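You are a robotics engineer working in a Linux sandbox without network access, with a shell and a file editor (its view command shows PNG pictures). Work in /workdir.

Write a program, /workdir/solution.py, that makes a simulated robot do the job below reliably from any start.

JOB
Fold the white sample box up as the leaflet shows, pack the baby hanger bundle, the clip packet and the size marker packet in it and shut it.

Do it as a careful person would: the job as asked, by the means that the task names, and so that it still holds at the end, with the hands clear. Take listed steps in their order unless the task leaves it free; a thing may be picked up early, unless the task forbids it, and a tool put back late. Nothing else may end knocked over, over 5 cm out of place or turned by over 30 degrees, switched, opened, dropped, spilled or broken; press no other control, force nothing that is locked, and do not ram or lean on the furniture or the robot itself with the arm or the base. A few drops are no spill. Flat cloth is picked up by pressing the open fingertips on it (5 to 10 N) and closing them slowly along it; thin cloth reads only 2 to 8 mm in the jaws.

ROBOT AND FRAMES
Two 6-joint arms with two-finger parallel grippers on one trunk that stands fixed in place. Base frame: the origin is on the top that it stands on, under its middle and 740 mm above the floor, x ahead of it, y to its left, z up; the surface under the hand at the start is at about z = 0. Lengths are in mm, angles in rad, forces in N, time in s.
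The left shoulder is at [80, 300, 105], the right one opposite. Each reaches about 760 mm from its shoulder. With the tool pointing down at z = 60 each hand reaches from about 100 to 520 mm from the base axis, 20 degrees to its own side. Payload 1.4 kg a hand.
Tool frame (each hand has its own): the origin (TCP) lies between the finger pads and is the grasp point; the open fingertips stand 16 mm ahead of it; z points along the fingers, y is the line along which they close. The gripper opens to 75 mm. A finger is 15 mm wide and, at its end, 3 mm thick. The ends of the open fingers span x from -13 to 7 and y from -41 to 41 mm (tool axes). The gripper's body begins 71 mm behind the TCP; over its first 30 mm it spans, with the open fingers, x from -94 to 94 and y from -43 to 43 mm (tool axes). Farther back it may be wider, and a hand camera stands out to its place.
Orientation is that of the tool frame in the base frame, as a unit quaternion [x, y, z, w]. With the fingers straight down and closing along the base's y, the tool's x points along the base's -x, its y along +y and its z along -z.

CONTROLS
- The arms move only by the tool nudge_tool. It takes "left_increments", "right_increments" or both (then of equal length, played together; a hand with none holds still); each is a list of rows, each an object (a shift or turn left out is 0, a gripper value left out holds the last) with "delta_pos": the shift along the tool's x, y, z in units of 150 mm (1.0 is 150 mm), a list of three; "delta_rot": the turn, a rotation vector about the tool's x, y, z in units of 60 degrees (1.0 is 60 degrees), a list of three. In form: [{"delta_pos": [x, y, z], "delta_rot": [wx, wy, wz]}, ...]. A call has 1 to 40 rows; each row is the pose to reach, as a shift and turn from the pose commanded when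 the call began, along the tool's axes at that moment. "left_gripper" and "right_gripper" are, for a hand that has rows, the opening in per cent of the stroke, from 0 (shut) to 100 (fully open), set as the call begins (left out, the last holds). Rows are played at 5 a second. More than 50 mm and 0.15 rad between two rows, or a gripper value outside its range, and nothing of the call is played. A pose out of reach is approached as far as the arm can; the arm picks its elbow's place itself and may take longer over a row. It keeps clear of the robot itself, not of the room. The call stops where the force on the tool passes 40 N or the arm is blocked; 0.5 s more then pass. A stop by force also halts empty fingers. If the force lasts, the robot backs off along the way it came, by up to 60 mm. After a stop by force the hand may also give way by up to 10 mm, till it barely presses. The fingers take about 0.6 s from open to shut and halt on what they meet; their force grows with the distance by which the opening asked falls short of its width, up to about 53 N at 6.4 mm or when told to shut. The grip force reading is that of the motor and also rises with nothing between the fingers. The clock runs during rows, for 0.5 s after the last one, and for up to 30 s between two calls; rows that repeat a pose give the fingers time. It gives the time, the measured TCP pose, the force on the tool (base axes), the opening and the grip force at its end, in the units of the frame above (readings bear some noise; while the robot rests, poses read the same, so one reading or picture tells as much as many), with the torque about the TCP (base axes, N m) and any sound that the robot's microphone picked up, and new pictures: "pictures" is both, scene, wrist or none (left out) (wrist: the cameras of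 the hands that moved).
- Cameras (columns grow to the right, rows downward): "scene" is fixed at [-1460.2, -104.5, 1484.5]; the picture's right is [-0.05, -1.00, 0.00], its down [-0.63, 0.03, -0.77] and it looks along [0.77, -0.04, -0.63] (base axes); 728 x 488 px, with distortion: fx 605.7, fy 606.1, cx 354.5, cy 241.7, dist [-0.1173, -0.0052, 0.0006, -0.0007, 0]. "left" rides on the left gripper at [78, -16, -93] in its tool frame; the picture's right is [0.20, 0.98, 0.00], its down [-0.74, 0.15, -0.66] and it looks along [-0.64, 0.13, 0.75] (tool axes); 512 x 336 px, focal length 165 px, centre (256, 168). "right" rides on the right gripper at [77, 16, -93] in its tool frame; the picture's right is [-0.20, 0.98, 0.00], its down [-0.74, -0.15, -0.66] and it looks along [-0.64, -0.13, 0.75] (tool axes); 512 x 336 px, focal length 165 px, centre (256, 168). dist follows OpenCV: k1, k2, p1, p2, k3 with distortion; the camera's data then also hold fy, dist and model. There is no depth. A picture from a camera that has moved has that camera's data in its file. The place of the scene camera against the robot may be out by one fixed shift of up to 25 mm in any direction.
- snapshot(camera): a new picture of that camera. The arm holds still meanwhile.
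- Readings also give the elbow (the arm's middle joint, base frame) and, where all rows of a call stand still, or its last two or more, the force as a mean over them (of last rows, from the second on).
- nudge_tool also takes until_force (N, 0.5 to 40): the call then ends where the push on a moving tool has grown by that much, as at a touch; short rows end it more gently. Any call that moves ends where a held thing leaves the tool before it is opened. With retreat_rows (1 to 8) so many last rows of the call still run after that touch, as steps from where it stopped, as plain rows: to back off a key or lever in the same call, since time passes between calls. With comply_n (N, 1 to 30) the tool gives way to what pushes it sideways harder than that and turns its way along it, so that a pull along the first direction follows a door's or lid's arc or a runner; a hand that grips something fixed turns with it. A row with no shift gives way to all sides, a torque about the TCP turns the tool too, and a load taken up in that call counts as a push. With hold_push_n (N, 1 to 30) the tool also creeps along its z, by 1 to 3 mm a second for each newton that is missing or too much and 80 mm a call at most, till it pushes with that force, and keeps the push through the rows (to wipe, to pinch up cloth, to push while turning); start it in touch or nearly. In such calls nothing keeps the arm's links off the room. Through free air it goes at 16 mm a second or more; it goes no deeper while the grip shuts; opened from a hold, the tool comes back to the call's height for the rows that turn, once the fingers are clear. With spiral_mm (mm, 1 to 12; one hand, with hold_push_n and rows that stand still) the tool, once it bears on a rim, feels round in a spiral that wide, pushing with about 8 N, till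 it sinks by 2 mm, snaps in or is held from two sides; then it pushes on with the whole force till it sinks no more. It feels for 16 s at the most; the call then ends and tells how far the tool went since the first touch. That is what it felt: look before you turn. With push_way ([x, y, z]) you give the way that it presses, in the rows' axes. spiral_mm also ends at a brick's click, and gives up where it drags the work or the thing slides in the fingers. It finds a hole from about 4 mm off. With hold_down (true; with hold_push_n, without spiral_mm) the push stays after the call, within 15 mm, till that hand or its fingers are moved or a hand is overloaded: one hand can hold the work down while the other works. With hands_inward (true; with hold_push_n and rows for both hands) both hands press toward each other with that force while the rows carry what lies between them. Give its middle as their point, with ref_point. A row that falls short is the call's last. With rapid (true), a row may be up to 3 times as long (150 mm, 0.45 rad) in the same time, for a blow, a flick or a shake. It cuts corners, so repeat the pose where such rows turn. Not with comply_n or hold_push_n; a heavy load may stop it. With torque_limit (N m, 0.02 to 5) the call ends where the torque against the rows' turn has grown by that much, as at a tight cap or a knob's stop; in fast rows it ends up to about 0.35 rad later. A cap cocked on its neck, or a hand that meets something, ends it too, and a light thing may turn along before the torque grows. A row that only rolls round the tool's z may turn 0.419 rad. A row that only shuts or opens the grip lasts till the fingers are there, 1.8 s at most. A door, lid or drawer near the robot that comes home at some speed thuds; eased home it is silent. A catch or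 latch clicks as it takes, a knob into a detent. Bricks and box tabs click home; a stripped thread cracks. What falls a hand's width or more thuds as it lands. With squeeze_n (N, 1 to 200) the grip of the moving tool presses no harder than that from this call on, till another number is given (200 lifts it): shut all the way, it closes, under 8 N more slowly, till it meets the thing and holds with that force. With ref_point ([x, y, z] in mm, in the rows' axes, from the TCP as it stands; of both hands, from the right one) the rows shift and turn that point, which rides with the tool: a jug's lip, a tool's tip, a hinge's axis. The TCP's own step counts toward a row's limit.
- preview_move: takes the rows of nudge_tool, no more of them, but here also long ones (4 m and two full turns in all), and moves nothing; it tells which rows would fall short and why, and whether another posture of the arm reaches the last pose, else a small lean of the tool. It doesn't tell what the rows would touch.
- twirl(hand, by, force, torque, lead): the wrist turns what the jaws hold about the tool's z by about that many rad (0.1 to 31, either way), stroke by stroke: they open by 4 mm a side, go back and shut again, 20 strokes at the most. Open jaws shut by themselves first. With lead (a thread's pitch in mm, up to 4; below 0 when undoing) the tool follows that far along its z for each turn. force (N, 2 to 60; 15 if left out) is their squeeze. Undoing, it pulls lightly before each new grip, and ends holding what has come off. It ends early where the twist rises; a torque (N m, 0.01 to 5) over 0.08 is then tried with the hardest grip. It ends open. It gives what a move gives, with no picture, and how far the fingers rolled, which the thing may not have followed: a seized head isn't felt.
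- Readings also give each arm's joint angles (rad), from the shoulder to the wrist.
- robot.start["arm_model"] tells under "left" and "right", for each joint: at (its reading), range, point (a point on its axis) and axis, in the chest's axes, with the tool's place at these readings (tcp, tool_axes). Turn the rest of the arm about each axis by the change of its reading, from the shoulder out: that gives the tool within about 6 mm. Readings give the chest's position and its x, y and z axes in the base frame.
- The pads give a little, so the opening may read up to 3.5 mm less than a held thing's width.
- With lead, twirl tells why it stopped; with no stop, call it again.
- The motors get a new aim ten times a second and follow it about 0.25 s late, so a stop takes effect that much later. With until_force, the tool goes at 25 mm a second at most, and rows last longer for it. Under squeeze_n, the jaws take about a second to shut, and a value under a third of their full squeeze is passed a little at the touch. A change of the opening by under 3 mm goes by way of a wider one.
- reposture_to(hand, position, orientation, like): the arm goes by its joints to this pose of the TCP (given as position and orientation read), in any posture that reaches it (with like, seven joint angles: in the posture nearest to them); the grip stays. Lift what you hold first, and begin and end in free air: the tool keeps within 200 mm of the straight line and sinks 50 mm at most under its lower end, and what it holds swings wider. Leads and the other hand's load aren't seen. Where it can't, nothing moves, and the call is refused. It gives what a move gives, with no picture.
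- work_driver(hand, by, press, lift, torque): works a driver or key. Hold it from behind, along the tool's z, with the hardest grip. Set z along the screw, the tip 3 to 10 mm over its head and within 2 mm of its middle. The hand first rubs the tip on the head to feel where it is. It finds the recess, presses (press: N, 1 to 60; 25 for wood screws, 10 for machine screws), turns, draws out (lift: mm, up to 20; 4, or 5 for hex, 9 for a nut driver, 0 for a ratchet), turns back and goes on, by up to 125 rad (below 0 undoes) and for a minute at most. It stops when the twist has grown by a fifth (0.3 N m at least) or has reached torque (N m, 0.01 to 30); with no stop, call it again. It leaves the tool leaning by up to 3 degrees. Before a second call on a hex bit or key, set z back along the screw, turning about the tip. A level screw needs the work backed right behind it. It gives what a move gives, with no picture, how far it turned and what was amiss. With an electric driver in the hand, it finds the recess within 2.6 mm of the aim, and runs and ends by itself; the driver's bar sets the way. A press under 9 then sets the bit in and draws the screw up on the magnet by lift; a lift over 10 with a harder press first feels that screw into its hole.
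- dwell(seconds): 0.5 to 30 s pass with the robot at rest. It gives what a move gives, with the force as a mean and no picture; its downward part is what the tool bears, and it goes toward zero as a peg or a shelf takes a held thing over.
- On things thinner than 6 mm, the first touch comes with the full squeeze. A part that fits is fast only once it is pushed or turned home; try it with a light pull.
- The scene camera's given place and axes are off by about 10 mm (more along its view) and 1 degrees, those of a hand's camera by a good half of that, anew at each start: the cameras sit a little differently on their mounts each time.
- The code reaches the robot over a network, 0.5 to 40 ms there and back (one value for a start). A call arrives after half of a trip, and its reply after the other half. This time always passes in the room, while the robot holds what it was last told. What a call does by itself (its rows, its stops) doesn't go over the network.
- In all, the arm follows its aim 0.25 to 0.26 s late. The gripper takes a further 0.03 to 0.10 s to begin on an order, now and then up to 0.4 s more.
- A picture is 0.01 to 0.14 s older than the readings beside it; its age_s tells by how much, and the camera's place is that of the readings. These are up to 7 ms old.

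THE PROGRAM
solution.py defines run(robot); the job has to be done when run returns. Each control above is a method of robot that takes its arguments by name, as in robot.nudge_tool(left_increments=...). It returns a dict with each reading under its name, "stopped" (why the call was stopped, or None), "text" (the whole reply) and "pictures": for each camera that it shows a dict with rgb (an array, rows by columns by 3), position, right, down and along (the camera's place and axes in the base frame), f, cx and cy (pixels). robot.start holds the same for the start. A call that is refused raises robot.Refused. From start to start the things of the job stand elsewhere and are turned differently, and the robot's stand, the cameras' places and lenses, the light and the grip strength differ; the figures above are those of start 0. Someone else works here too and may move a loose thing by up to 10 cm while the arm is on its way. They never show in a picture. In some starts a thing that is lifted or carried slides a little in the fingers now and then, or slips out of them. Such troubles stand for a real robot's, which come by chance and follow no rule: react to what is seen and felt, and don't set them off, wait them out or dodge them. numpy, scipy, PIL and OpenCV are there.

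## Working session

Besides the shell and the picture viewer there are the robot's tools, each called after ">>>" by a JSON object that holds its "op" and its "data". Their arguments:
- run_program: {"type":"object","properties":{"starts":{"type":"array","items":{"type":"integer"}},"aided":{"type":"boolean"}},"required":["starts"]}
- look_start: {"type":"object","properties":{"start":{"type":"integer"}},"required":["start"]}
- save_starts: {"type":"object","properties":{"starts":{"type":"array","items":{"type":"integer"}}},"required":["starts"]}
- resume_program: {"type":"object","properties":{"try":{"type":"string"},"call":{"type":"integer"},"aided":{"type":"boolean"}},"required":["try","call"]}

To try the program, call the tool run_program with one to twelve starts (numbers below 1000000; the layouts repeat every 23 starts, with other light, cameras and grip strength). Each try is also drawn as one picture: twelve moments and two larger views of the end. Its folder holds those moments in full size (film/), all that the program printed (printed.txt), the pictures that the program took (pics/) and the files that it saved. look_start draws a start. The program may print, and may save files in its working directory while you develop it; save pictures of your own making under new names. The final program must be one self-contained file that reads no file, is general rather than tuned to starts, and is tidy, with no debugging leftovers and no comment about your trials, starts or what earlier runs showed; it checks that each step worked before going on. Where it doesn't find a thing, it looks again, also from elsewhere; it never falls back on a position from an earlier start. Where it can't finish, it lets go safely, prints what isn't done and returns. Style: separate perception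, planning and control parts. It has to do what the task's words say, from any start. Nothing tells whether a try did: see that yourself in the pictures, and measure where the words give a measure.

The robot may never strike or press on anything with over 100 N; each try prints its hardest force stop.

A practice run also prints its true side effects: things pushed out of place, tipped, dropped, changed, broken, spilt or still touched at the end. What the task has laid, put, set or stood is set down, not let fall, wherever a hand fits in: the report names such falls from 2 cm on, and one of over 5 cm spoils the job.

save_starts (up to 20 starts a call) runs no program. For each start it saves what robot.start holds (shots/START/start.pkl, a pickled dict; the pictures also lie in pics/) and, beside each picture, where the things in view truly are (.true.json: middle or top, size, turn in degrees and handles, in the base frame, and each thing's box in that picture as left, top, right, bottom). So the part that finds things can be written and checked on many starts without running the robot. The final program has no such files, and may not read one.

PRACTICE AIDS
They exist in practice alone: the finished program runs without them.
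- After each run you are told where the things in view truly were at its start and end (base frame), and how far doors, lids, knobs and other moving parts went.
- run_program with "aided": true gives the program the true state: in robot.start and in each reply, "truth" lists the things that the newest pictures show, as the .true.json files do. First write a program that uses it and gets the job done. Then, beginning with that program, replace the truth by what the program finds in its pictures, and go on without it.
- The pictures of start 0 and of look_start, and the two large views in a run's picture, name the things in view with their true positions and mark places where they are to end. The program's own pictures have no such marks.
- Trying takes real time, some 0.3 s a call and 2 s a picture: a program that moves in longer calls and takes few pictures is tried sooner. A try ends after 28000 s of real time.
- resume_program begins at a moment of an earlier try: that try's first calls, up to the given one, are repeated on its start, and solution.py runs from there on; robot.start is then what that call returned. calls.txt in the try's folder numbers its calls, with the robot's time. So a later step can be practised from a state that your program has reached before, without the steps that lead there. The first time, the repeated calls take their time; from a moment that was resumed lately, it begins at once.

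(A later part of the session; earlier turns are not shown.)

>>> {"op": "run_program", "data": {"starts": [12,2,8,20], "aided": true}}

```text
start 12: the program ran to its end; ended at 732 s after 440 calls; force stops 3, the hardest at 40 N; side effects: samples lid is still touched; picture: runs/058_start12/film.png
truly, at the start (base frame, mm): white sample box middle [320.0, -315.0, 2.0], turned 53.0 degrees; baby hanger bundle middle [210.0, 102.0, 8.0], turned 49.0 degrees; white sample box inside top [319.0, -314.0, 3.0], turned 53.0 degrees; clip packet middle [310.0, 314.0, 9.0], turned -21.0 degrees; size marker packet middle [537.0, -549.0, 9.0], turned -139.0 degrees; white sample box right side middle [405.0, -203.0, 2.0], turned to 0.0 degrees (shut 90.0, open 0.0); white sample box front wall middle [417.0, -388.0, 2.0], turned to -0.0 degrees (shut 90.0, open 0.0); white sample box right front ear middle [499.0, -274.0, 2.0], turned to -0.0 degrees (shut 90.0, open 0.0); white sample box wall top middle [443.0, -408.0, 2.0], turned to -0.0 degrees (shut 90.0, open 0.0); white sample box inner wall middle [468.0, -427.0, 2.0], turned to -0.0 degrees (shut 90.0, open 0.0); white sample box back wall middle [224.0, -242.0, 2.0], turned to -0.0 degrees (shut 90.0, open 0.0); white sample box right back ear middle [311.0, -132.0, 2.0], turned to 0.0 degrees (shut 90.0, open 0.0); leaflet middle [572.0, -137.0, 133.0], turned -34.0 degrees; white sample box left side middle [236.0, -427.0, 2.0], turned to 0.0 degrees (shut 90.0, open 0.0); white sample box left front ear middle [330.0, -498.0, 2.0], turned to -0.0 degrees (shut 90.0, open 0.0); white sample box left back ear middle [142.0, -356.0, 2.0], turned to 0.0 degrees (shut 90.0, open 0.0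)
truly, at the end (base frame, mm): white sample box middle [301.0, -386.0, 2.0], turned 46.0 degrees; baby hanger bundle middle [210.0, 102.0, 8.0], turned 49.0 degrees; white sample box inside top [300.0, -385.0, 3.0], turned 46.0 degrees; size marker packet middle [537.0, -549.0, 9.0], turned -139.0 degrees; white sample box lid middle [130.0, -223.0, 1.0], turned to 0.0 degrees (shut 90.0, open 0.0); white sample box right lid wing middle [217.0, -127.0, 2.0], turned to 0.2 degrees (shut 90.0, open 0.0); white sample box left front ear middle [309.0, -511.0, 33.0], turned to 83.7 degrees (shut 90.0, open 0.0); white sample box lid flap middle [50.0, -147.0, 2.0], turned to 0.1 degrees (shut 90.0, open 0.0); white sample box front wall middle [389.0, -470.0, 2.0], turned to 0.0 degrees (shut 90.0, open 0.0); white sample box inner wall middle [432.0, -512.0, 15.0], turned to 29.1 degrees (shut 90.0, open 0.0); white sample box wall top middle [412.0, -492.0, 2.0], turned to 0.1 degrees (shut 90.0, open 0.0); white sample box right front ear middle [426.0, -388.0, 33.0], turned to 84.9 degrees (shut 90.0, open 0.0); white sample box back wall middle [214.0, -303.0, 2.0], turned to -0.0 degrees (shut 90.0, open 0.0); white sample box right back ear middle [300.0, -218.0, 30.0], turned to -13.6 degrees (shut 90.0, open 0.0); white sample box left side middle [223.0, -469.0, 31.0], turned to 85.6 degrees (shut 90.0, open 0.0); white sample box left lid wing middle [38.0, -315.0, 2.0], turned to 0.7 degrees (shut 90.0, open 0.0)
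truly, parts that move: white sample box right side turns from 90 (shut) to 0 (open) degrees: 0 at the start, 0 to 148.6 on the way, 84.7 at the end; white sample box front wall turns from 90 (shut) to 0 (open) degrees: -0 at the start, -1.4 to 1 on the way, 0 at the end; white sample box right front ear turns from 90 (shut) to 0 (open) degrees: -0 at the start, -29.9 to 146.9 on the way, 84.9 at the end; white sample box wall top turns from 90 (shut) to 0 (open) degrees: -0 at the start, -4.6 to 11.8 on the way, 0.1 at the end; white sample box inner wall turns from 90 (shut) to 0 (open) degrees: -0 at the start, -0 to 97 on the way, 29.1 at the end; white sample box back wall turns from 90 (shut) to 0 (open) degrees: -0 at the start, -1.6 to 0.2 on the way, -0 at the end; white sample box right back ear turns from 90 (shut) to 0 (open) degrees: 0 at the start, -30.2 to 0.4 on the way, -13.6 at the end; white sample box left side turns from 90 (shut) to 0 (open) degrees: 0 at the start, 0 to 148 on the way, 85.6 at the end
81 trying again, as a move was stopped in row 5 (right hand): the force on the tool passed its limit at 40 N (the readings are from after the stop); the commanded pose is now the measured one
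94 trying again, as a move was stopped in row 4 (right hand): the force on the tool passed its limit at 40 N (the readings are from after the stop); the commanded pose is now the measured one
151 trying again, as a move was stopped in row 3 (right hand): the held thing left the tool; the commanded pose is now the measured one
257 trying again, as a move was stopped in row 4 (right hand): the arm was blocked (hand on something outside); the commanded pose is now the measured one
281 trying again, as a move was stopped in row 4 (right hand): the arm was blocked (hand on something outside); the commanded pose is now the measured one
328 trying again, as a move was stopped in row 3 (left hand): the force on the tool passed its limit at 40 N (the readings are from after the stop); the commanded pose is now the measured one
440 FAIL step 5 Failure('3 tries did not do it') [('fold_front_wall', 2394), ('fold', 2311), ('until', 2306)]
440 sim 732 real 875 cpu 85 mem 243

start 2: the program ran to its end; ended at 492 s after 285 calls; force stops 0; side effects: samples lid is still touched; picture: runs/058_start2/film.png
truly, at the start (base frame, mm): white sample box middle [309.0, -381.0, 2.0], turned 74.0 degrees; baby hanger bundle middle [231.0, 64.0, 8.0], turned 11.0 degrees; white sample box inside top [308.0, -381.0, 3.0], turned 74.0 degrees; clip packet middle [361.0, 214.0, 9.0], turned -122.0 degrees; size marker packet middle [611.0, -510.0, 9.0], turned -92.0 degrees; white sample box right front ear middle [460.0, -277.0, 2.0], turned to -0.0 degrees (shut 90.0, open 0.0); white sample box right side middle [347.0, -245.0, 2.0], turned to 0.0 degrees (shut 90.0, open 0.0); white sample box front wall middle [426.0, -413.0, 2.0], turned to -0.0 degrees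 (shut 90.0, open 0.0); white sample box wall top middle [457.0, -422.0, 2.0], turned to -0.0 degrees (shut 90.0, open 0.0); white sample box inner wall middle [487.0, -431.0, 2.0], turned to -0.0 degrees (shut 90.0, open 0.0); white sample box right back ear middle [234.0, -214.0, 2.0], turned to 0.0 degrees (shut 90.0, open 0.0); leaflet middle [586.0, -162.0, 133.0], turned -52.0 degrees; white sample box back wall middle [193.0, -349.0, 2.0], turned to -0.0 degrees (shut 90.0, open 0.0); white sample box left front ear middle [385.0, -548.0, 2.0], turned to -0.0 degrees (shut 90.0, open 0.0); white sample box left side middle [271.0, -516.0, 2.0], turned to 0.0 degrees (shut 90.0, open 0.0); white sample box right lid wing middle [113.0, -192.0, 2.0], turned to 0.0 degrees (shut 90.0, open 0.0)
truly, at the end (base frame, mm): white sample box middle [293.0, -391.0, 2.0], turned 49.0 degrees; baby hanger bundle middle [231.0, 64.0, 8.0], turned 11.0 degrees; white sample box inside top [292.0, -390.0, 3.0], turned 49.0 degrees; clip packet middle [361.0, 214.0, 9.0], turned -122.0 degrees; size marker packet middle [611.0, -510.0, 9.0], turned -92.0 degrees; white sample box lid middle [116.0, -235.0, 1.0], turned to 0.8 degrees (shut 90.0, open 0.0); white sample box right lid wing middle [199.0, -135.0, 2.0], turned to 0.3 degrees (shut 90.0, open 0.0); white sample box lid flap middle [32.0, -161.0, 2.0], turned to 0.1 degrees (shut 90.0, open 0.0); white sample box left front ear middle [301.0, -559.0, 30.0], turned to -13.5 degrees (shut 90.0, open 0.0); white sample box back wall middle [202.0, -311.0, 2.0], turned to -1.0 degrees (shut 90.0, open 0.0); white sample box right back ear middle [285.0, -223.0, 31.0], turned to -13.8 degrees (shut 90.0, open 0.0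); white sample box inner wall middle [420.0, -502.0, 28.0], turned to 57.9 degrees (shut 90.0, open 0.0); white sample box left side middle [217.0, -477.0, 31.0], turned to 83.9 degrees (shut 90.0, open 0.0); white sample box front wall middle [384.0, -470.0, 2.0], turned to 0.5 degrees (shut 90.0, open 0.0); white sample box wall top middle [408.0, -492.0, 2.0], turned to 5.9 degrees (shut 90.0, open 0.0); white sample box left lid wing middle [27.0, -330.0, 2.0], turned to 0.3 degrees (shut 90.0, open 0.0)
truly, parts that move: white sample box right front ear turns from 90 (shut) to 0 (open) degrees: -0 at the start, -30 to 80.7 on the way, 39.1 at the end; white sample box right side turns from 90 (shut) to 0 (open) degrees: 0 at the start, 0 to 148.6 on the way, 86.6 at the end; white sample box front wall turns from 90 (shut) to 0 (open) degrees: -0 at the start, -0.2 to 0.5 on the way, 0.5 at the end; white sample box wall top turns from 90 (shut) to 0 (open) degrees: -0 at the start, -1.7 to 18.5 on the way, 5.9 at the end; white sample box inner wall turns from 90 (shut) to 0 (open) degrees: -0 at the start, -0 to 110 on the way, 57.9 at the end; white sample box right back ear turns from 90 (shut) to 0 (open) degrees: 0 at the start, -30.4 to 0.2 on the way, -13.8 at the end; white sample box back wall turns from 90 (shut) to 0 (open) degrees: -0 at the start, -1.6 to 0.2 on the way, -1 at the end; white sample box left front ear turns from 90 (shut) to 0 (open) degrees: -0 at the start, -29.8 to -0 on the way, -13.5 at the end
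200 BAD look err(-0.0 0.3 -0.8) rfe-14+14
285 FAIL step 4 Failure('the right hand cannot look there') [('fold_front_ears', 2391), ('fold_ears', 2387), ('fold', 2311), ('until', 2304), ('look', 1871), ('view_postures', 1129)]
285 sim 492 real 611 cpu 64 mem 242

start 8: the program ran to its end; ended at 281 s after 180 calls; force stops 2, the hardest at 40 N; side effects: none; picture: runs/058_start8/film.png
truly, at the start (base frame, mm): white sample box middle [287.0, -386.0, 2.0], turned 28.0 degrees; baby hanger bundle middle [228.0, 221.0, 8.0], turned -35.0 degrees; white sample box inside top [287.0, -385.0, 3.0], turned 28.0 degrees; clip packet middle [458.0, 125.0, 9.0], turned -157.0 degrees; size marker packet middle [655.0, -605.0, 9.0], turned 91.0 degrees; white sample box right side middle [412.0, -321.0, 2.0], turned to 0.0 degrees (shut 90.0, open 0.0); white sample box right back ear middle [358.0, -217.0, 2.0], turned to 0.0 degrees (shut 90.0, open 0.0); white sample box right front ear middle [466.0, -425.0, 2.0], turned to -0.0 degrees (shut 90.0, open 0.0); leaflet middle [574.0, -195.0, 133.0], turned -44.0 degrees; white sample box back wall middle [231.0, -279.0, 2.0], turned to -0.0 degrees (shut 90.0, open 0.0); white sample box front wall middle [343.0, -493.0, 2.0], turned to -0.0 degrees (shut 90.0, open 0.0); white sample box right lid wing middle [291.0, -113.0, 2.0], turned to 0.0 degrees (shut 90.0, open 0.0); white sample box wall top middle [358.0, -522.0, 2.0], turned to -0.0 degrees (shut 90.0, open 0.0); white sample box lid middle [178.0, -177.0, 2.0], turned to 0.0 degrees (shut 90.0, open 0.0); white sample box inner wall middle [373.0, -550.0, 2.0], turned to -0.0 degrees (shut 90.0, open 0.0); white sample box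 left side middle [163.0, -451.0, 2.0], turned to 0.0 degrees (shut 90.0, open 0.0)
truly, at the end (base frame, mm): white sample box middle [288.0, -389.0, 2.0], turned 28.0 degrees; baby hanger bundle middle [228.0, 221.0, 8.0], turned -35.0 degrees; white sample box inside top [287.0, -387.0, 3.0], turned 28.0 degrees; size marker packet middle [655.0, -605.0, 9.0], turned 91.0 degrees; white sample box left side middle [165.0, -455.0, 10.0], turned to 17.0 degrees (shut 90.0, open 0.0); white sample box left front ear middle [221.0, -559.0, 10.0], turned to 0.0 degrees (shut 90.0, open 0.0); white sample box front wall middle [345.0, -495.0, 2.0], turned to 0.1 degrees (shut 90.0, open 0.0); white sample box left back ear middle [109.0, -352.0, 10.0], turned to -0.9 degrees (shut 90.0, open 0.0); white sample box back wall middle [230.0, -283.0, 2.0], turned to -0.0 degrees (shut 90.0, open 0.0); white sample box wall top middle [361.0, -524.0, 2.0], turned to -0.1 degrees (shut 90.0, open 0.0); white sample box inner wall middle [376.0, -551.0, 2.0], turned to -0.0 degrees (shut 90.0, open 0.0); white sample box right side middle [411.0, -322.0, 2.0], turned to 0.1 degrees (shut 90.0, open 0.0); white sample box right front ear middle [467.0, -425.0, 2.0], turned to 0.1 degrees (shut 90.0, open 0.0); white sample box right back ear middle [355.0, -219.0, 2.0], turned to 0.0 degrees (shut 90.0, open 0.0); white sample box lid middle [175.0, -181.0, 2.0], turned to 0.0 degrees (shut 90.0, open 0.0); white sample box left lid wing middle [59.0, -240.0, 2.0], turned to 0.2 degrees (shut 90.0, open 0.0)
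truly, parts that move: white sample box right side turns from 90 (shut) to 0 (open) degrees: 0 at the start, 0 to 0.1 on the way, 0.1 at the end; white sample box right back ear turns from 90 (shut) to 0 (open) degrees: 0 at the start, 0 to 0 on the way, 0 at the end; white sample box right front ear turns from 90 (shut) to 0 (open) degrees: -0 at the start, -0 to 0.1 on the way, 0.1 at the end; white sample box back wall turns from 90 (shut) to 0 (open) degrees: -0 at the start, -0 to 0.2 on the way, -0 at the end; white sample box front wall turns from 90 (shut) to 0 (open) degrees: -0 at the start, -0 to 0.2 on the way, 0.1 at the end; white sample box right lid wing turns from 90 (shut) to 0 (open) degrees: 0 at the start, 0 to 0 on the way, 0 at the end; white sample box wall top turns from 90 (shut) to 0 (open) degrees: -0 at the start, -0.1 to -0 on the way, -0.1 at the end; white sample box lid turns from 90 (shut) to 0 (open) degrees: 0 at the start, -0.1 to 0 on the way, 0 at the end
82 trying again, as a move was stopped in row 5 (right hand): the force on the tool passed its limit at 40 N (the readings are from after the stop); the commanded pose is now the measured one
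97 trying again, as a move was stopped in row 6 (right hand): the force on the tool passed its limit at 40 N (the readings are from after the stop); the commanded pose is now the measured one
157 trying again, as a move was stopped in row 1 (right hand): the held thing left the tool; the commanded pose is now the measured one
173 trying again, as a move was stopped in row 4 (right hand): the held thing left the tool; the commanded pose is now the measured one
180 FAIL step 2 Failure('6 tries did not do it') [('fold_sides', 2371), ('lift', 2364), ('fold', 2311), ('until', 2306)]
180 sim 281 real 361 cpu 47 mem 243

start 20: the program ran to its end; ended at 583 s after 350 calls; force stops 2, the hardest at 40 N; side effects: none; picture: runs/058_start20/film.png
truly, at the start (base frame, mm): white sample box middle [286.0, -379.0, 2.0], turned 41.0 degrees; baby hanger bundle middle [139.0, 132.0, 8.0], turned -159.0 degrees; white sample box inside top [285.0, -378.0, 3.0], turned 41.0 degrees; clip packet middle [374.0, 86.0, 9.0], turned -149.0 degrees; size marker packet middle [676.0, -612.0, 9.0], turned -82.0 degrees; white sample box right side middle [392.0, -287.0, 2.0], turned to 0.0 degrees (shut 90.0, open 0.0); white sample box right front ear middle [469.0, -376.0, 2.0], turned to -0.0 degrees (shut 90.0, open 0.0); white sample box right back ear middle [315.0, -198.0, 2.0], turned to 0.0 degrees (shut 90.0, open 0.0); white sample box front wall middle [365.0, -470.0, 2.0], turned to -0.0 degrees (shut 90.0, open 0.0); white sample box back wall middle [207.0, -288.0, 2.0], turned to -0.0 degrees (shut 90.0, open 0.0); white sample box wall top middle [386.0, -495.0, 2.0], turned to -0.0 degrees (shut 90.0, open 0.0); leaflet middle [603.0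, -158.0, 133.0], turned -29.0 degrees; white sample box inner wall middle [407.0, -519.0, 2.0], turned to -0.0 degrees (shut 90.0, open 0.0); white sample box right lid wing middle [227.0, -112.0, 2.0], turned to 0.0 degrees (shut 90.0, open 0.0); white sample box left side middle [179.0, -471.0, 2.0], turned to 0.0 degrees (shut 90.0, open 0.0); white sample box lid middle [131.0, -200.0, 2.0], turned to 0.0 degrees (shut 90.0, open 0.0)
truly, at the end (base frame, mm): white sample box middle [376.0, -448.0, 2.0], turned 62.0 degrees; baby hanger bundle middle [139.0, 132.0, 8.0], turned -159.0 degrees; white sample box inside top [375.0, -447.0, 3.0], turned 62.0 degrees; clip packet middle [374.0, 86.0, 9.0], turned -149.0 degrees; size marker packet middle [676.0, -612.0, 9.0], turned -82.0 degrees; white sample box front wall middle [483.0, -505.0, 2.0], turned to -0.1 degrees (shut 90.0, open 0.0); white sample box wall top middle [511.0, -521.0, 2.0], turned to -0.9 degrees (shut 90.0, open 0.0); white sample box left front ear middle [422.0, -609.0, 30.0], turned to -13.0 degrees (shut 90.0, open 0.0); white sample box inner wall middle [539.0, -536.0, 5.0], turned to 7.5 degrees (shut 90.0, open 0.0); white sample box left side middle [323.0, -547.0, 31.0], turned to 86.7 degrees (shut 90.0, open 0.0); white sample box right front ear middle [536.0, -397.0, 30.0], turned to -13.9 degrees (shut 90.0, open 0.0); white sample box right side middle [430.0, -348.0, 31.0], turned to 86.5 degrees (shut 90.0, open 0.0); white sample box back wall middle [270.0, -391.0, 2.0], turned to 0.1 degrees (shut 90.0, open 0.0); white sample box left back ear middle [217.0, -498.0, 30.0], turned to -13.2 degrees (shut 90.0, open 0.0); white sample box right back ear middle [331.0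, -286.0, 30.0], turned to -14.1 degrees (shut 90.0, open 0.0); white sample box lid middle [168.0, -336.0, 2.0], turned to -0.0 degrees (shut 90.0, open 0.0)
truly, parts that move: white sample box right side turns from 90 (shut) to 0 (open) degrees: 0 at the start, 0 to 148.7 on the way, 86.5 at the end; white sample box right front ear turns from 90 (shut) to 0 (open) degrees: -0 at the start, -30.3 to -0 on the way, -13.9 at the end; white sample box right back ear turns from 90 (shut) to 0 (open) degrees: 0 at the start, -30.7 to 0.1 on the way, -14.1 at the end; white sample box front wall turns from 90 (shut) to 0 (open) degrees: -0 at the start, -0.2 to 0.3 on the way, -0.1 at the end; white sample box back wall turns from 90 (shut) to 0 (open) degrees: -0 at the start, -0.3 to 0.2 on the way, 0.1 at the end; white sample box wall top turns from 90 (shut) to 0 (open) degrees: -0 at the start, -1.6 to 10.1 on the way, -0.9 at the end; white sample box inner wall turns from 90 (shut) to 0 (open) degrees: -0 at the start, -0 to 20.8 on the way, 7.5 at the end; white sample box right lid wing turns from 90 (shut) to 0 (open) degrees: 0 at the start, 0 to 0.2 on the way, 0.2 at the end
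314 trying again, as the right hand cannot reach where it is needed
316   !! right hand out of reach, approached as far as the arm can: row 1 (row 1: joint 4 at its end (1 is at the shoulder); short by 0.0 mm and 0.052 rad)
322 trying again, as the right hand cannot reach where it is needed
329 trying again, as the right hand cannot reach where it is needed
336 trying again, as the right hand cannot reach where it is needed
343 trying again, as the right hand cannot reach where it is needed
350 FAIL step 3 Failure('6 tries did not do it') [('crease_inner_wall', 2379), ('fold', 2311), ('until', 2306)]
350 sim 583 real 694 cpu 71 mem 243
```

```bash
cd /workdir; tail -32 load.txt | awk 'NR%4==0'; awk '$1>=60&&$1<=165' runs/058_start12/full.txt | grep -v ' read \|travel' | cut -c1-170
```

```text
02:49:31 1.38 23.2 python3.13 23.0 python3.13 22.9 python3.13
02:51:31 0.87 17.6 python3.13 16.1 python3.13 13.9 python3.13
02:53:31 0.74 14.6 python3.13 14.5 python3.13 14.2 python3.13
02:55:31 0.31 12.0 python3.13 11.6 python3.13 11.1 python3.13
02:57:31 0.16 11.6 python3.13 10.8 python3.13 10.0 python3.13
02:59:32 0.24 10.5 python3.13 10.0 python3.13 1.5 python3.13
03:01:32 0.18 10.0 python3.13 1.5 python3.13 0.5 python3.13
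03:03:32 0.08 1.5 python3.13 0.5 python3.13 0.5 kdamond.0
73  calibrated left [ 0.4  0.3  0.2  0.9 -0.8  0.2  0.6  0.4 -0.6  1.2 -0.7 12.  -0.  -0.6  0.  14.   1.8 -2.5] err(-0.1 0.1 0.1) 
74  leaflet (516 297 -34) (519 295 -34)
74    spot baby hanger bundle True (89 227 50) err(1.9 1.4 0.9)
74    spot clip packet True (18 449 -20) err(-2.4 0.4 1.3)
74    spot size marker packet True (769 -32 42) err(1.2 -3.3 1.0)
74 == 1 make room for the box t135
74  > rest left
74 == 2 fold the sides up t135
74    choice 0.3 Style(along=0, lean=0, flip=1)
74    choice 0.4 Style(along=0, lean=0, flip=0)
74  > stroke left side 60
74    choice 0.3 Style(along=0, lean=0, flip=1)
78   r:lift_edge:2013 tip[-146 3 2] e[-2 3 1]1d F[1 -1 8] g69.8 
79   r:lift_edge:2016 tip[-147 3 1] e[-3 3 0]1d F[0 -1 24] g69.8 
80   r:lift_edge:2016 tip[-147 3 1] e[-3 3 0]2d F[3 0 24] g69.8 
81   r:lift_edge:2023 tip[-141 4 2] e[0 0 0]0d F[-1 0 3] g60.0 (456 -10 53)
81 trying again, as a move was stopped in row 5 (right hand): the force on the tool passed its limit at 40 N (the readings are from after the stop); the commanded pose is
81  > back_off right
82   r:back_off:1967 tip[-145 3 2] e[-1 0 1]0d F[0 1 0] g75.0 (454 -7 53)
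83   r:back_off:1969 tip[-147 -1 70] e[-1 -3 -2]1d F[1 0 -3] g75.0 
83  > back_off left
88  > stroke left side 60
88    choice 0.3 Style(along=0, lean=0, flip=1)
92   r:lift_edge:2013 tip[-147 2 2] e[-3 3 1]1d F[0 -1 7] g69.9 
93   r:lift_edge:2016 tip[-148 2 1] e[-4 4 0]1d F[1 -2 23] g70.0 
94   r:lift_edge:2023 tip[-143 3 2] e[0 0 0]0d F[0 0 4] g60.6 (455 -7 53)
94 trying again, as a move was stopped in row 4 (right hand): the force on the tool passed its limit at 40 N (the readings are from after the stop); the commanded pose is
94  > back_off right
95   r:back_off:1967 tip[-146 2 2] e[-1 0 1]0d F[0 0 1] g75.1 (454 -5 53)
96   r:back_off:1969 tip[-148 0 72] e[-1 -2 0]1d F[1 1 -2] g75.1 
96  > back_off left
101  > stroke left side 60
101    choice 0.3 Style(along=0, lean=0, flip=1)
105   r:lift_edge:2013 tip[-147 2 2] e[-3 2 1]1d F[1 1 7] g69.9 
106   r:lift_edge:2016 tip[-149 3 1] e[-4 2 0]2d F[0 -2 23] g69.9 
107   r:lift_edge:2016 tip[-149 3 1] e[-4 2 0]2d F[0 -2 23] g69.9 
108   r:lift_edge:2016 tip[-149 3 1] e[-4 2 1]2d F[3 0 23] g69.9 
109   r:lift_edge:2023 tip[-141 3 1] e[-7 2 0]2d F[-1 -1 23] g58.1 (455 -10 53)
110   r:lift_edge:2024 tip[-136 2 15] e[-5 1 -1]1d F[-4 2 17] g53.8  ls=29
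111   r:lift_edge:2026 tip[-135 -2 15] e[-2 -3 -1]1d F[-2 3 1] g41.9 (455 -9 53) ls=10
112   r:lift_edge:2027 tip[-145 -4 22] e[-2 -4 3]1d F[3 -4 0] g74.9 (454 -5 53)
113   r:stroke:2040 tip[-149 -3 4] e[-2 -3 1]2d F[1 -3 3] g74.9 
114   r:stroke:2042 tip[-150 -4 3] e[-3 -4 0]1d F[1 -3 17] g74.8 
115   r:stroke:2043 tip[-140 -4 2] e[-1 -4 -1]1d F[-3 -3 18] g58.1 
116   r:stroke:2046 tip[-138 -5 12] e[0 -4 -1]1d F[-2 1 16] g54.4 (454 -4 53) ls=30
117   r:stroke:2049 tip[-131 -5 19] e[2 -5 -2]1d F[-3 0 19] g53.7  ls=50
118   r:stroke:2049 tip[-123 -4 24] e[3 -4 -3]1d F[-3 0 20] g53.1  ls=70
120   r:stroke:2052 tip[-124 -3 31] e[0 -3 4]0d F[-1 0 6] g46.0 (454 -5 53) ls=73
121   r:stroke:2057 tip[-126 -6 38] e[1 -6 1]1d F[2 -2 -2] g69.8  ls=39
122   r:stroke:2058 tip[-142 -1 80] e[-3 -2 0]2d F[1 0 -3] g69.8 
127  > stroke left side 55
127    choice 0.3 Style(along=0, lean=0, flip=1)
131   r:stroke:2040 tip[-144 4 3] e[-2 4 0]1d F[0 -1 6] g65.0 
132   r:stroke:2042 tip[-144 5 3] e[-3 4 0]2d F[-1 -2 23] g64.8 
133   r:stroke:2043 tip[-134 5 3] e[-7 4 0]2d F[-1 -1 20] g45.6  ls=42
134   r:stroke:2049 tip[-123 3 7] e[9 3 -4]3d F[-1 3 18] g26.9 (454 -6 53) ls=79
135   r:stroke:2049 tip[-111 3 4] e[10 3 -7]4d F[-3 2 17] g8.8  ls=117
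136   r:stroke:2055 tip[-114 6 4] e[-6 5 2]2d F[0 -1 6] g2.7 (455 -9 53) ls=80
137   r:stroke:2057 tip[-116 4 4] e[3 4 0]1d F[1 3 -1] g26.5 (454 -8 53) ls=61
138   r:stroke:2058 tip[-126 4 80] e[3 -4 0]1d F[-2 -1 -2] g26.3 (457 7 55)
143  > stroke right side 60
143    choice 1.2 Style(along=0, lean=0, flip=0)
147   r:lift_edge:2013 tip[144 -1 2] e[1 -2 1]1d F[-1 -1 12] g69.8 
148   r:lift_edge:2016 tip[145 -1 1] e[1 -3 0]1d F[-4 0 23] g69.8 
149   r:lift_edge:2023 tip[139 -3 1] e[2 -4 0]1d F[2 -1 21] g60.1 (457 8 55)
150   r:lift_edge:2024 tip[135 -1 14] e[0 -3 -2]1d F[3 -3 21] g53.9 (458 7 55) rs=28
151   r:lift_edge:2026 tip[136 1 16] e[0 0 0]0d F[0 1 0] g42.2  rs=9
151 trying again, as a move was stopped in row 3 (right hand): the held thing left the tool; the commanded pose is now the measured one
151  > back_off right
152   r:back_off:1967 tip[143 0 20] e[5 -1 5]2d F[1 0 1] g64.2 (458 6 55)
153   r:back_off:1969 tip[122 -2 80] e[4 -3 -1]1d F[1 1 -3] g64.3 
153  > back_off left
158  > stroke right side 60
158    choice 1.0 Style(along=0, lean=0, flip=0)
162   r:stroke:2040 tip[144 2 4] e[-1 1 1]1d F[1 0 7] g75.0 
163   r:stroke:2042 tip[144 2 2] e[-1 1 -1]1d F[3 -1 23] g74.9 
164   r:stroke:2043 tip[138 2 3] e[0 1 0]1d F[3 -2 21] g61.1 
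165   r:stroke:2046 tip[135 3 13] e[-2 1 -1]1d F[3 -1 21] g56.6 (458 5 55) rs=29
```

```bash
cd /workdir && cat src/c_planning.py | sed -n 1,330p
```

```text
# ======================================================================================
# Planning: clearance and free paths
# ======================================================================================

# Spheres (x, y, z, radius) round the gripper and round one finger, in tool axes.
BODY_SPHERES = np.array([(x, y, -88, 19) for x in (-76, -45, -14) for y in (-25, 25)]
                        + [(x, y, -77, 7) for x in (-88, -66, -44, -22, 0) for y in (-37, 37)]
                        + [(-45, 0, -115, 35), (-45, 0, -145, 35), (30, 0, -108, 20), (58, 0, -104, 20)], float)
CAMERA_SPHERE = {'left': (80, -16, -100, 24), 'right': (80, 16, -100, 24)}
FINGER_SPHERES = np.array([(2, 3, -15, 4), (-16, 3, -15, 4), (-34, 3, -15, 4), (-2, 8, -40, 8), (-28, 8, -40, 8),
                           (-54, 8, -40, 8), (-5, 12, -60, 12), (-38, 12, -60, 12), (-72, 12, -60, 12)], float)
POLE_SPHERES = np.array([(0, 0, 10, 55), (0, 0, 60, 40)] + [(-0.3 * z, 0, z, 32) for z in range(100, 600, 40)], float)
BASE_RADIUS = 42.0
ARM_MARGIN = np.array([0, 0, 0, 20.0])
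JOINT_LEVERS = np.array([400.0, 380.0, 330.0, 200.0, 160.0, 90.0])
# The middle four joints of postures with the hand drawn in: low, half up and high.
DRAWN_IN = np.radians([(-8, 110, 78, 0), (-25, 100, 80, 0), (-35, 85, 75, 0)])


def arm_spheres(hand, q, opening):
    """Centres and radii of spheres that cover an arm from its shoulder to near its fingertips."""
    points, axes, tool = chain(hand, q)
    fingers = FINGER_SPHERES + (0, opening / 2, 0, 0)
    on_tool = np.vstack([fingers, fingers * (1, -1, 1, 1), BODY_SPHERES, CAMERA_SPHERE[hand]])
    centres = [on_tool[:, :3] @ np.swapaxes(tool[..., :3, :3], -1, -2) + tool[..., None, :3, 3]]
    radii = [on_tool[:, 3]]
    shoulder, elbow, pitch, wrist = (points[..., k, None, :] for k in range(1, 5))
    forearm = elbow + 0.057 * (pitch - elbow) - 0.231 * np.cross(axes[..., 2, None, :], pitch - elbow)
    motor = wrist + 66 * axes[..., 4, None, :]
    for start, end, shares, radius in ((wrist, motor, (0, 0.5, 1), 38), (motor, pitch, (0.5, 1), 38),
                                       (pitch, forearm, (0.2, 0.4, 0.6, 0.8, 1), 34),
                                       (elbow, shoulder, (0, 0.2, 0.4, 0.6, 0.8), 38)):
        shares = np.array(shares, float)[:, None]
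        centres.append(start * (1 - shares) + end * shares)
        radii.append(np.full(len(shares), radius))
    return np.concatenate(centres, -2), np.concatenate(radii)


def segment_distance(points, start, end):
    way = end - start
    share = np.clip(((points - start) * way).sum(-1) / (way * way).sum(-1), 0, 1)
    return np.linalg.norm(points - start - share[..., None] * way, axis=-1)


def self_clearance(hand, q):
    """How far the hand stays outside the zone that the robot keeps free round its upper arm and base."""
    points, _, tool = chain(hand, q)
    marks = np.array([(*CAMERA_SPHERE[hand][:3], 72, 92), (-94, 0, -88, 124, 135), (0, 0, -88, 104, 115),
                      (0, 40, 0, 80, 92), (0, -40, 0, 80, 92)], float)
    places = marks[:, :3] @ np.swapaxes(tool[..., :3, :3], -1, -2) + tool[..., None, :3, 3]
    to_arm = segment_distance(places, points[..., None, 1, :], points[..., None, 2, :]) - marks[:, 3]
    to_base = segment_distance(places, ARM_BASE[hand] - 150 * Z, ARM_BASE[hand]) - marks[:, 4]
    return np.minimum(np.minimum(to_arm, to_base).min(-1), 3 * (156 - np.degrees(q[..., 2])))


def base_spheres(hand):
    return np.array([(*ARM_BASE[hand][:2], z, BASE_RADIUS) for z in (20, 60, 110)])


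def standing_spheres(hand, q, opening):
    centres, radii = arm_spheres(hand, q, opening)
    return np.c_[centres, radii]


def sphere_distance(points, spheres):
    distances = cdist(points.reshape(-1, 3), spheres[:, :3])
    distances -= spheres[:, 3]
    return distances.min(-1).reshape(points.shape[:-1])


def leaflet_distance(points, leaflet):
    if leaflet is None:
        return np.full(points.shape[:-1], 1e3)
    x, y, z = np.moveaxis((points - leaflet[:3, 3]) @ leaflet[:3, :3], -1, 0)
    face = z * sind(LEAFLET_LEAN) - (y + LEAFLET_DEPTH / 2) * cosd(LEAFLET_LEAN)
    return beyond(np.stack([np.abs(x) - LEAFLET_WIDTH / 2, np.maximum(face, y - LEAFLET_DEPTH / 2),
                            z - LEAFLET_HEIGHT], -1))


def box_distance(points, box, touched=()):
    nearest = np.full(points.shape[:-1], 1e3)
    for (name, panel), frame in zip(PANELS.items(), [] if box is None else box.frames()):
        if name not in touched:
            nearest = np.minimum(nearest, panel.distance(frame, points))
    return nearest


class World:
    """What is known of the things on the table and of the arms."""

    def __init__(self):
        self.box = self.leaflet = None
        self.items = {}
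        self.errors = dict.fromkeys(HANDS, USUAL_ERRORS)
        self.bodies = {}

    def distance(self, hand, points, box, touched=(), alone=False):
        """How far points of an arm are from the table, the leaflet, the box and the rest of the robot."""
        other = other_hand(hand)
        robot = np.vstack([POLE_SPHERES, base_spheres(other)] + ([] if alone else [self.bodies[other] + ARM_MARGIN]))
        return np.min([points[..., 2], sphere_distance(points, robot), leaflet_distance(points, self.leaflet),
                       box_distance(points, box, touched)], 0)

    def clearance(self, hand, q, opening, box, touched=(), alone=False):
        centres, radii = arm_spheres(hand, q, opening)
        return (self.distance(hand, centres, box, touched, alone) - radii).min(-1)

    def room(self, hand, q, opening, load=()):
        """The clearance for travel, which also counts the fingertips and the points of a load (tool axes)."""
        tool = tool_pose(hand, q)
        points = np.array([FINGERTIP + (0, side * (opening / 2 + 1.5), 0) for side in (-1, 0, 1)] + list(load))
        points = points @ np.swapaxes(tool[..., :3, :3], -1, -2) + tool[..., None, :3, 3]
        tips = np.minimum(self.distance(hand, points, self.box) - 5, points[..., 2] - ITEM_HEIGHT).min(-1)
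        if len(load):
            own = np.concatenate([segment_distance(points, *np.moveaxis(chain(hand, q)[0][..., None, 1:3, :], -2, 0)),
                                  sphere_distance(points, base_spheres(hand)) + 40], -1)
            tips = np.minimum(tips, own.min(-1) - 40)
        return np.min([tips, self.clearance(hand, q, opening, self.box), self_clearance(hand, q)], 0)

    def screens(self, hand=None, body=None):
        """Spheres round the parts of the robot that may stand in a picture; a hand's camera knows its own gripper."""
        bodies = self.bodies | ({hand: (self.bodies[hand] if body is None else body)[-10:]} if hand else {})
        return np.vstack([POLE_SPHERES, *map(base_spheres, HANDS), *bodies.values()])

    def item_points(self, name, place=None):
        return apply(self.items[name] if place is None else place, outline_points(ITEMS[name].shape))

    def ground_room(self, points, without=()):
        """How far points (in rows) stay from the leaflet, the trunk and the things on the table."""
        room = np.minimum(leaflet_distance(points, self.leaflet), sphere_distance(points, POLE_SPHERES[:2]))
        for name in set(self.items) - set(without):
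            room = np.minimum(room, sphere_distance(points, np.insert(self.item_points(name), 3, 4.0, 1)))
        return room.min(-1)


def joint_line(hand, postures, shift_a_row=36.0, turn_a_row=7.0):
    """Rows along straight lines in joint space."""
    rows = []
    for a, b in zip(postures, postures[1:]):
        tools = tool_pose(hand, np.linspace(a, b, 7))
        steps = np.array([gap(A, B) for A, B in zip(tools, tools[1:])]).max(0) * 6
        count = int(max(steps[0] / shift_a_row, steps[1] / turn_a_row, np.degrees(np.abs(b - a).max()) / 9)) + 1
        rows += list(np.linspace(a, b, count + 1)[1:])
    return np.array(rows)


def find_path(room, start, goal, wanted):
    """Postures from start to goal between which room(postures) stays large: a roadmap that is checked lazily."""
    ends = np.array([start, goal])
    at_ends = room(ends) - 2

    def free(q):
        away = np.linalg.norm((q[:, None] - ends) * JOINT_LEVERS, axis=-1)
        return room(q) >= np.minimum((at_ends + 0.1 * away).min(1), wanted)

    def leg_free(a, b):
        return free(np.linspace(a, b, int(np.linalg.norm((b - a) * JOINT_LEVERS) / 12) + 3)).all()

    if leg_free(start, goal):
        return [start, goal]
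    random = np.random.default_rng(0)
    for count in (250, 800, 2000):
        shares = random.choice([0, 0, 0.2, 0.4, 0.6, 0.8, 1, 1], (count, 1))
        nodes = start * (1 - shares) + goal * shares
        drawn_in = DRAWN_IN[random.choice(len(DRAWN_IN), count)]
        nodes[:, 1:5] += random.choice([0, 0.3, 0.6, 1], (count, 1)) * (drawn_in - nodes[:, 1:5])
        nodes += random.choice([10, 25, 50, 90], (count, 1)) / JOINT_LEVERS * random.normal(size=(count, 6))
        nodes = np.clip(nodes, JOINT_LOW + 0.08, JOINT_HIGH - 0.08)
        nodes = np.vstack([ends, nodes[free(nodes)]])
        tree = KDTree(nodes * JOINT_LEVERS)
        lengths, near = (each[:, 1:] for each in tree.query(tree.data, min(25, len(nodes))))
        graph = csr_matrix(((lengths * (1 + lengths / 400)).ravel(), near.ravel(), near.shape[1] * np.arange(len(nodes) + 1)))
        graph.resize(len(nodes), len(nodes))
        graph, good = graph.maximum(graph.T), set()
        for _ in range(60):
            before, route = dijkstra(graph, indices=1, return_predecessors=True)[1], [0]
            while before[route[-1]] >= 0:
                route.append(before[route[-1]])
            if route[-1] != 1:
                break
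            for a, b in set(zip(route, route[1:])) - good:
                if leg_free(nodes[a], nodes[b]):
                    good.add((a, b))
                else:
                    graph[a, b] = graph[b, a] = np.inf
            if good.issuperset(zip(route, route[1:])):
                path = [start]
                while len(route) > 1:
                    far = next(k for k in range(len(route) - 1, 0, -1) if k == 1 or leg_free(path[-1], nodes[route[k]]))
                    route = route[far:]
                    path.append(nodes[route[0]])
                return path
    return None


def free_path(world, hand, start, goal, opening, load=()):
    for wanted in (18.0, 6.0):
        path = find_path(lambda q: world.room(hand, q, opening, load), start, goal, wanted)
        if path:
            return joint_line(hand, path)
    raise Failure(f'no free path for the {hand} arm')


# ======================================================================================
# Planning: where to look from
# ======================================================================================

def pan_posture(hand, bearing):
    """A posture close to the arm's base from which its camera looks out over the table."""
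    return joints_for(hand, flat_pose(*ARM_BASE[hand][:2], bearing) @ shift(250, 0, 140) @ DOWN)


def rest_posture(hand):
    return pan_posture(hand, 10 if hand == 'left' else -75)


def view_postures(world, view, focus, start, distances, count):
    """Free postures, near ones first, from which a hand's camera has a point in its picture."""
    azimuth, elevation, distance, roll, nod, side = np.random.default_rng(count).uniform(
        (0, 30, distances[0], -180, -28, -22), (360, 88, distances[1], 180, 4, 22), (6000, 6)).T
    axes = Rotation.from_euler('ZX', np.c_[azimuth, -90 - elevation], degrees=True)
    cameras = np.tile(np.eye(4), (len(azimuth), 1, 1))
    cameras[:, :3, 3] = focus - distance[:, None] * axes.apply(Z)
    cameras[:, :3, :3] = (axes * Rotation.from_euler('ZXY', np.c_[roll, nod, side], degrees=True)).as_matrix()
    postures = joints_for(view.hand, cameras @ inverse(view.mount))
    postures = postures[joint_margin(postures) > 9]
    postures = postures[world.room(view.hand, postures, STROKE) > 25]
    centres, radii = arm_spheres(view.hand, postures, STROKE)
    postures = postures[(sphere_distance(centres, world.bodies[other_hand(view.hand)]) - radii).min(-1) > 70]
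    if not len(postures):
        raise Failure(f'the {view.hand} hand cannot look there')
    order = np.argsort(travel_cost(postures, start))
    return postures[np.r_[order[:count // 2], order[count // 2::max(1, len(order) * 2 // count)]][:count]]


def steep_view(world, view, focus, start):
    """The posture from which a hand's camera tells best where a point on the table lies."""
    postures = view_postures(world, view, focus, start, (150, 450), 80)
    offsets = (tool_pose(view.hand, postures) @ view.mount)[:, :3, 3] - focus
    return postures[np.argmin((offsets ** 2).sum(1) / offsets[:, 2] / 200 + 0.5 * travel_cost(postures, start))]


def travel_cost(postures, start):
    return np.linalg.norm((postures - start) * JOINT_LEVERS, axis=-1) / 400


def view_gains(world, view, unknowns, postures):
    """For each posture: the information about the unknowns that a picture from there should give."""
    readings = postures - joint_errors(view.hand, postures, world.errors[view.hand])
    return np.array([unknowns.gain(view.imagined(read, world.screens(view.hand, standing_spheres(view.hand, q, STROKE))),
                                   world.leaflet) for q, read in zip(postures, readings)])


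def view_costs(postures, start, taken, travel_weight):
    """Far postures take time, and those near one already taken tell little that is new."""
    return travel_weight * travel_cost(postures, start) + sum(np.exp(-(travel_cost(postures, q) / 0.3) ** 2) for q in taken)


def best_view(information, gains, measures, costs):
    """The view that leaves the least doubt in some measures (rows of factors of the unknowns), for its cost."""
    doubts = np.einsum('ij,njk,ik->n', measures, np.linalg.inv(information + gains), measures)
    return np.argmin(np.log(doubts) + costs)


def tip_measures(view, postures, box):
    """How the place of the fingertips on the box, at some postures, depends on its place and the hand's errors."""
    rows = []
    for q in postures:
        errors = view.imagined(q, None).error_screws(np.eye(4)) * (np.arange(18) // 6 != 1)[:, None]
        motions = np.vstack([-frame_screws(box.place)[[3, 4, 2]], errors])
        rows.append((np.cross(motions[:, :3], apply(tool_pose(view.hand, q), FINGERTIP)) + motions[:, 3:]).T)
    return np.vstack(rows)


# ======================================================================================
# Planning: choosing among ways to do an action
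# ======================================================================================

POOR = 6.0


class Key(NamedTuple):
    """A pose that an action passes, the box at that time, the panels it may touch and its push (force, point)."""
    tool: np.ndarray
    opening: float
    box: Box
    touched: tuple = ()
    push: tuple = (np.zeros(3), FINGERTIP)


class Choice:
    """The options for one action of a hand; keys(option) gives the poses that it passes."""

    def __init__(self, hand, options, keys, dislike=lambda option: 0.0):
        self.hand, self.options = hand, list(options)
        table = [keys(option) for option in self.options]
        self.keys = table[0]
        self.tools = np.array([[key.tool for key in row] for row in table])
        self.pushes = np.array([[key.push for key in row] for row in table])
        self.dislikes = np.array([dislike(option) for option in self.options])

    def key_costs(self, world, motion=np.eye(4), alone=False):
        """For each option and key: a cost for being near to joint limits and to obstacles, with all moved."""
        postures = joints_for(self.hand, inverse(base_error(self.hand, world.errors[self.hand])) @ motion @ self.tools)
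        costs = np.where(joint_margin(postures) < -3, 1000.0, 0.0)
        for k, key in enumerate(self.keys):
            open_options = np.flatnonzero(costs[:, :k + 1].max(1) < 1000)
            q, (forces, points) = postures[open_options, k], np.moveaxis(self.pushes[open_options, k], 1, 0)
            commands = (q - joint_errors(self.hand, q, world.errors[self.hand])
                        + joint_give(self.hand, q, forces @ motion[:3, :3].T, points))
            clearance = world.clearance(self.hand, q, key.opening, key.box.moved(motion @ key.box.place), key.touched, alone)
            shares = np.array([(joint_margin(commands) - 1) / 12, clearance / 16, self_clearance(self.hand, commands) / 20])
            costs[open_options, k] = (np.maximum(0, 1 - shares) ** 2 + 4 * (shares < 0)).sum(0)
        return costs

    def best(self, world, motion=np.eye(4), alone=False):
        costs = self.key_costs(world, motion, alone).sum(1) + self.dislikes
        return costs.min(), self.options[costs.argmin()]


def work_place(along, across, yaw):
    """A place in the strip of table that runs out from the trunk, past the right arm."""
    return turn(Z, -43) @ flat_pose(along, across, yaw + 43)


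def box_room(world, box, place, without=()):
    return world.ground_room(apply(place, outline_points(box.shape(), 20.0)), without)
```

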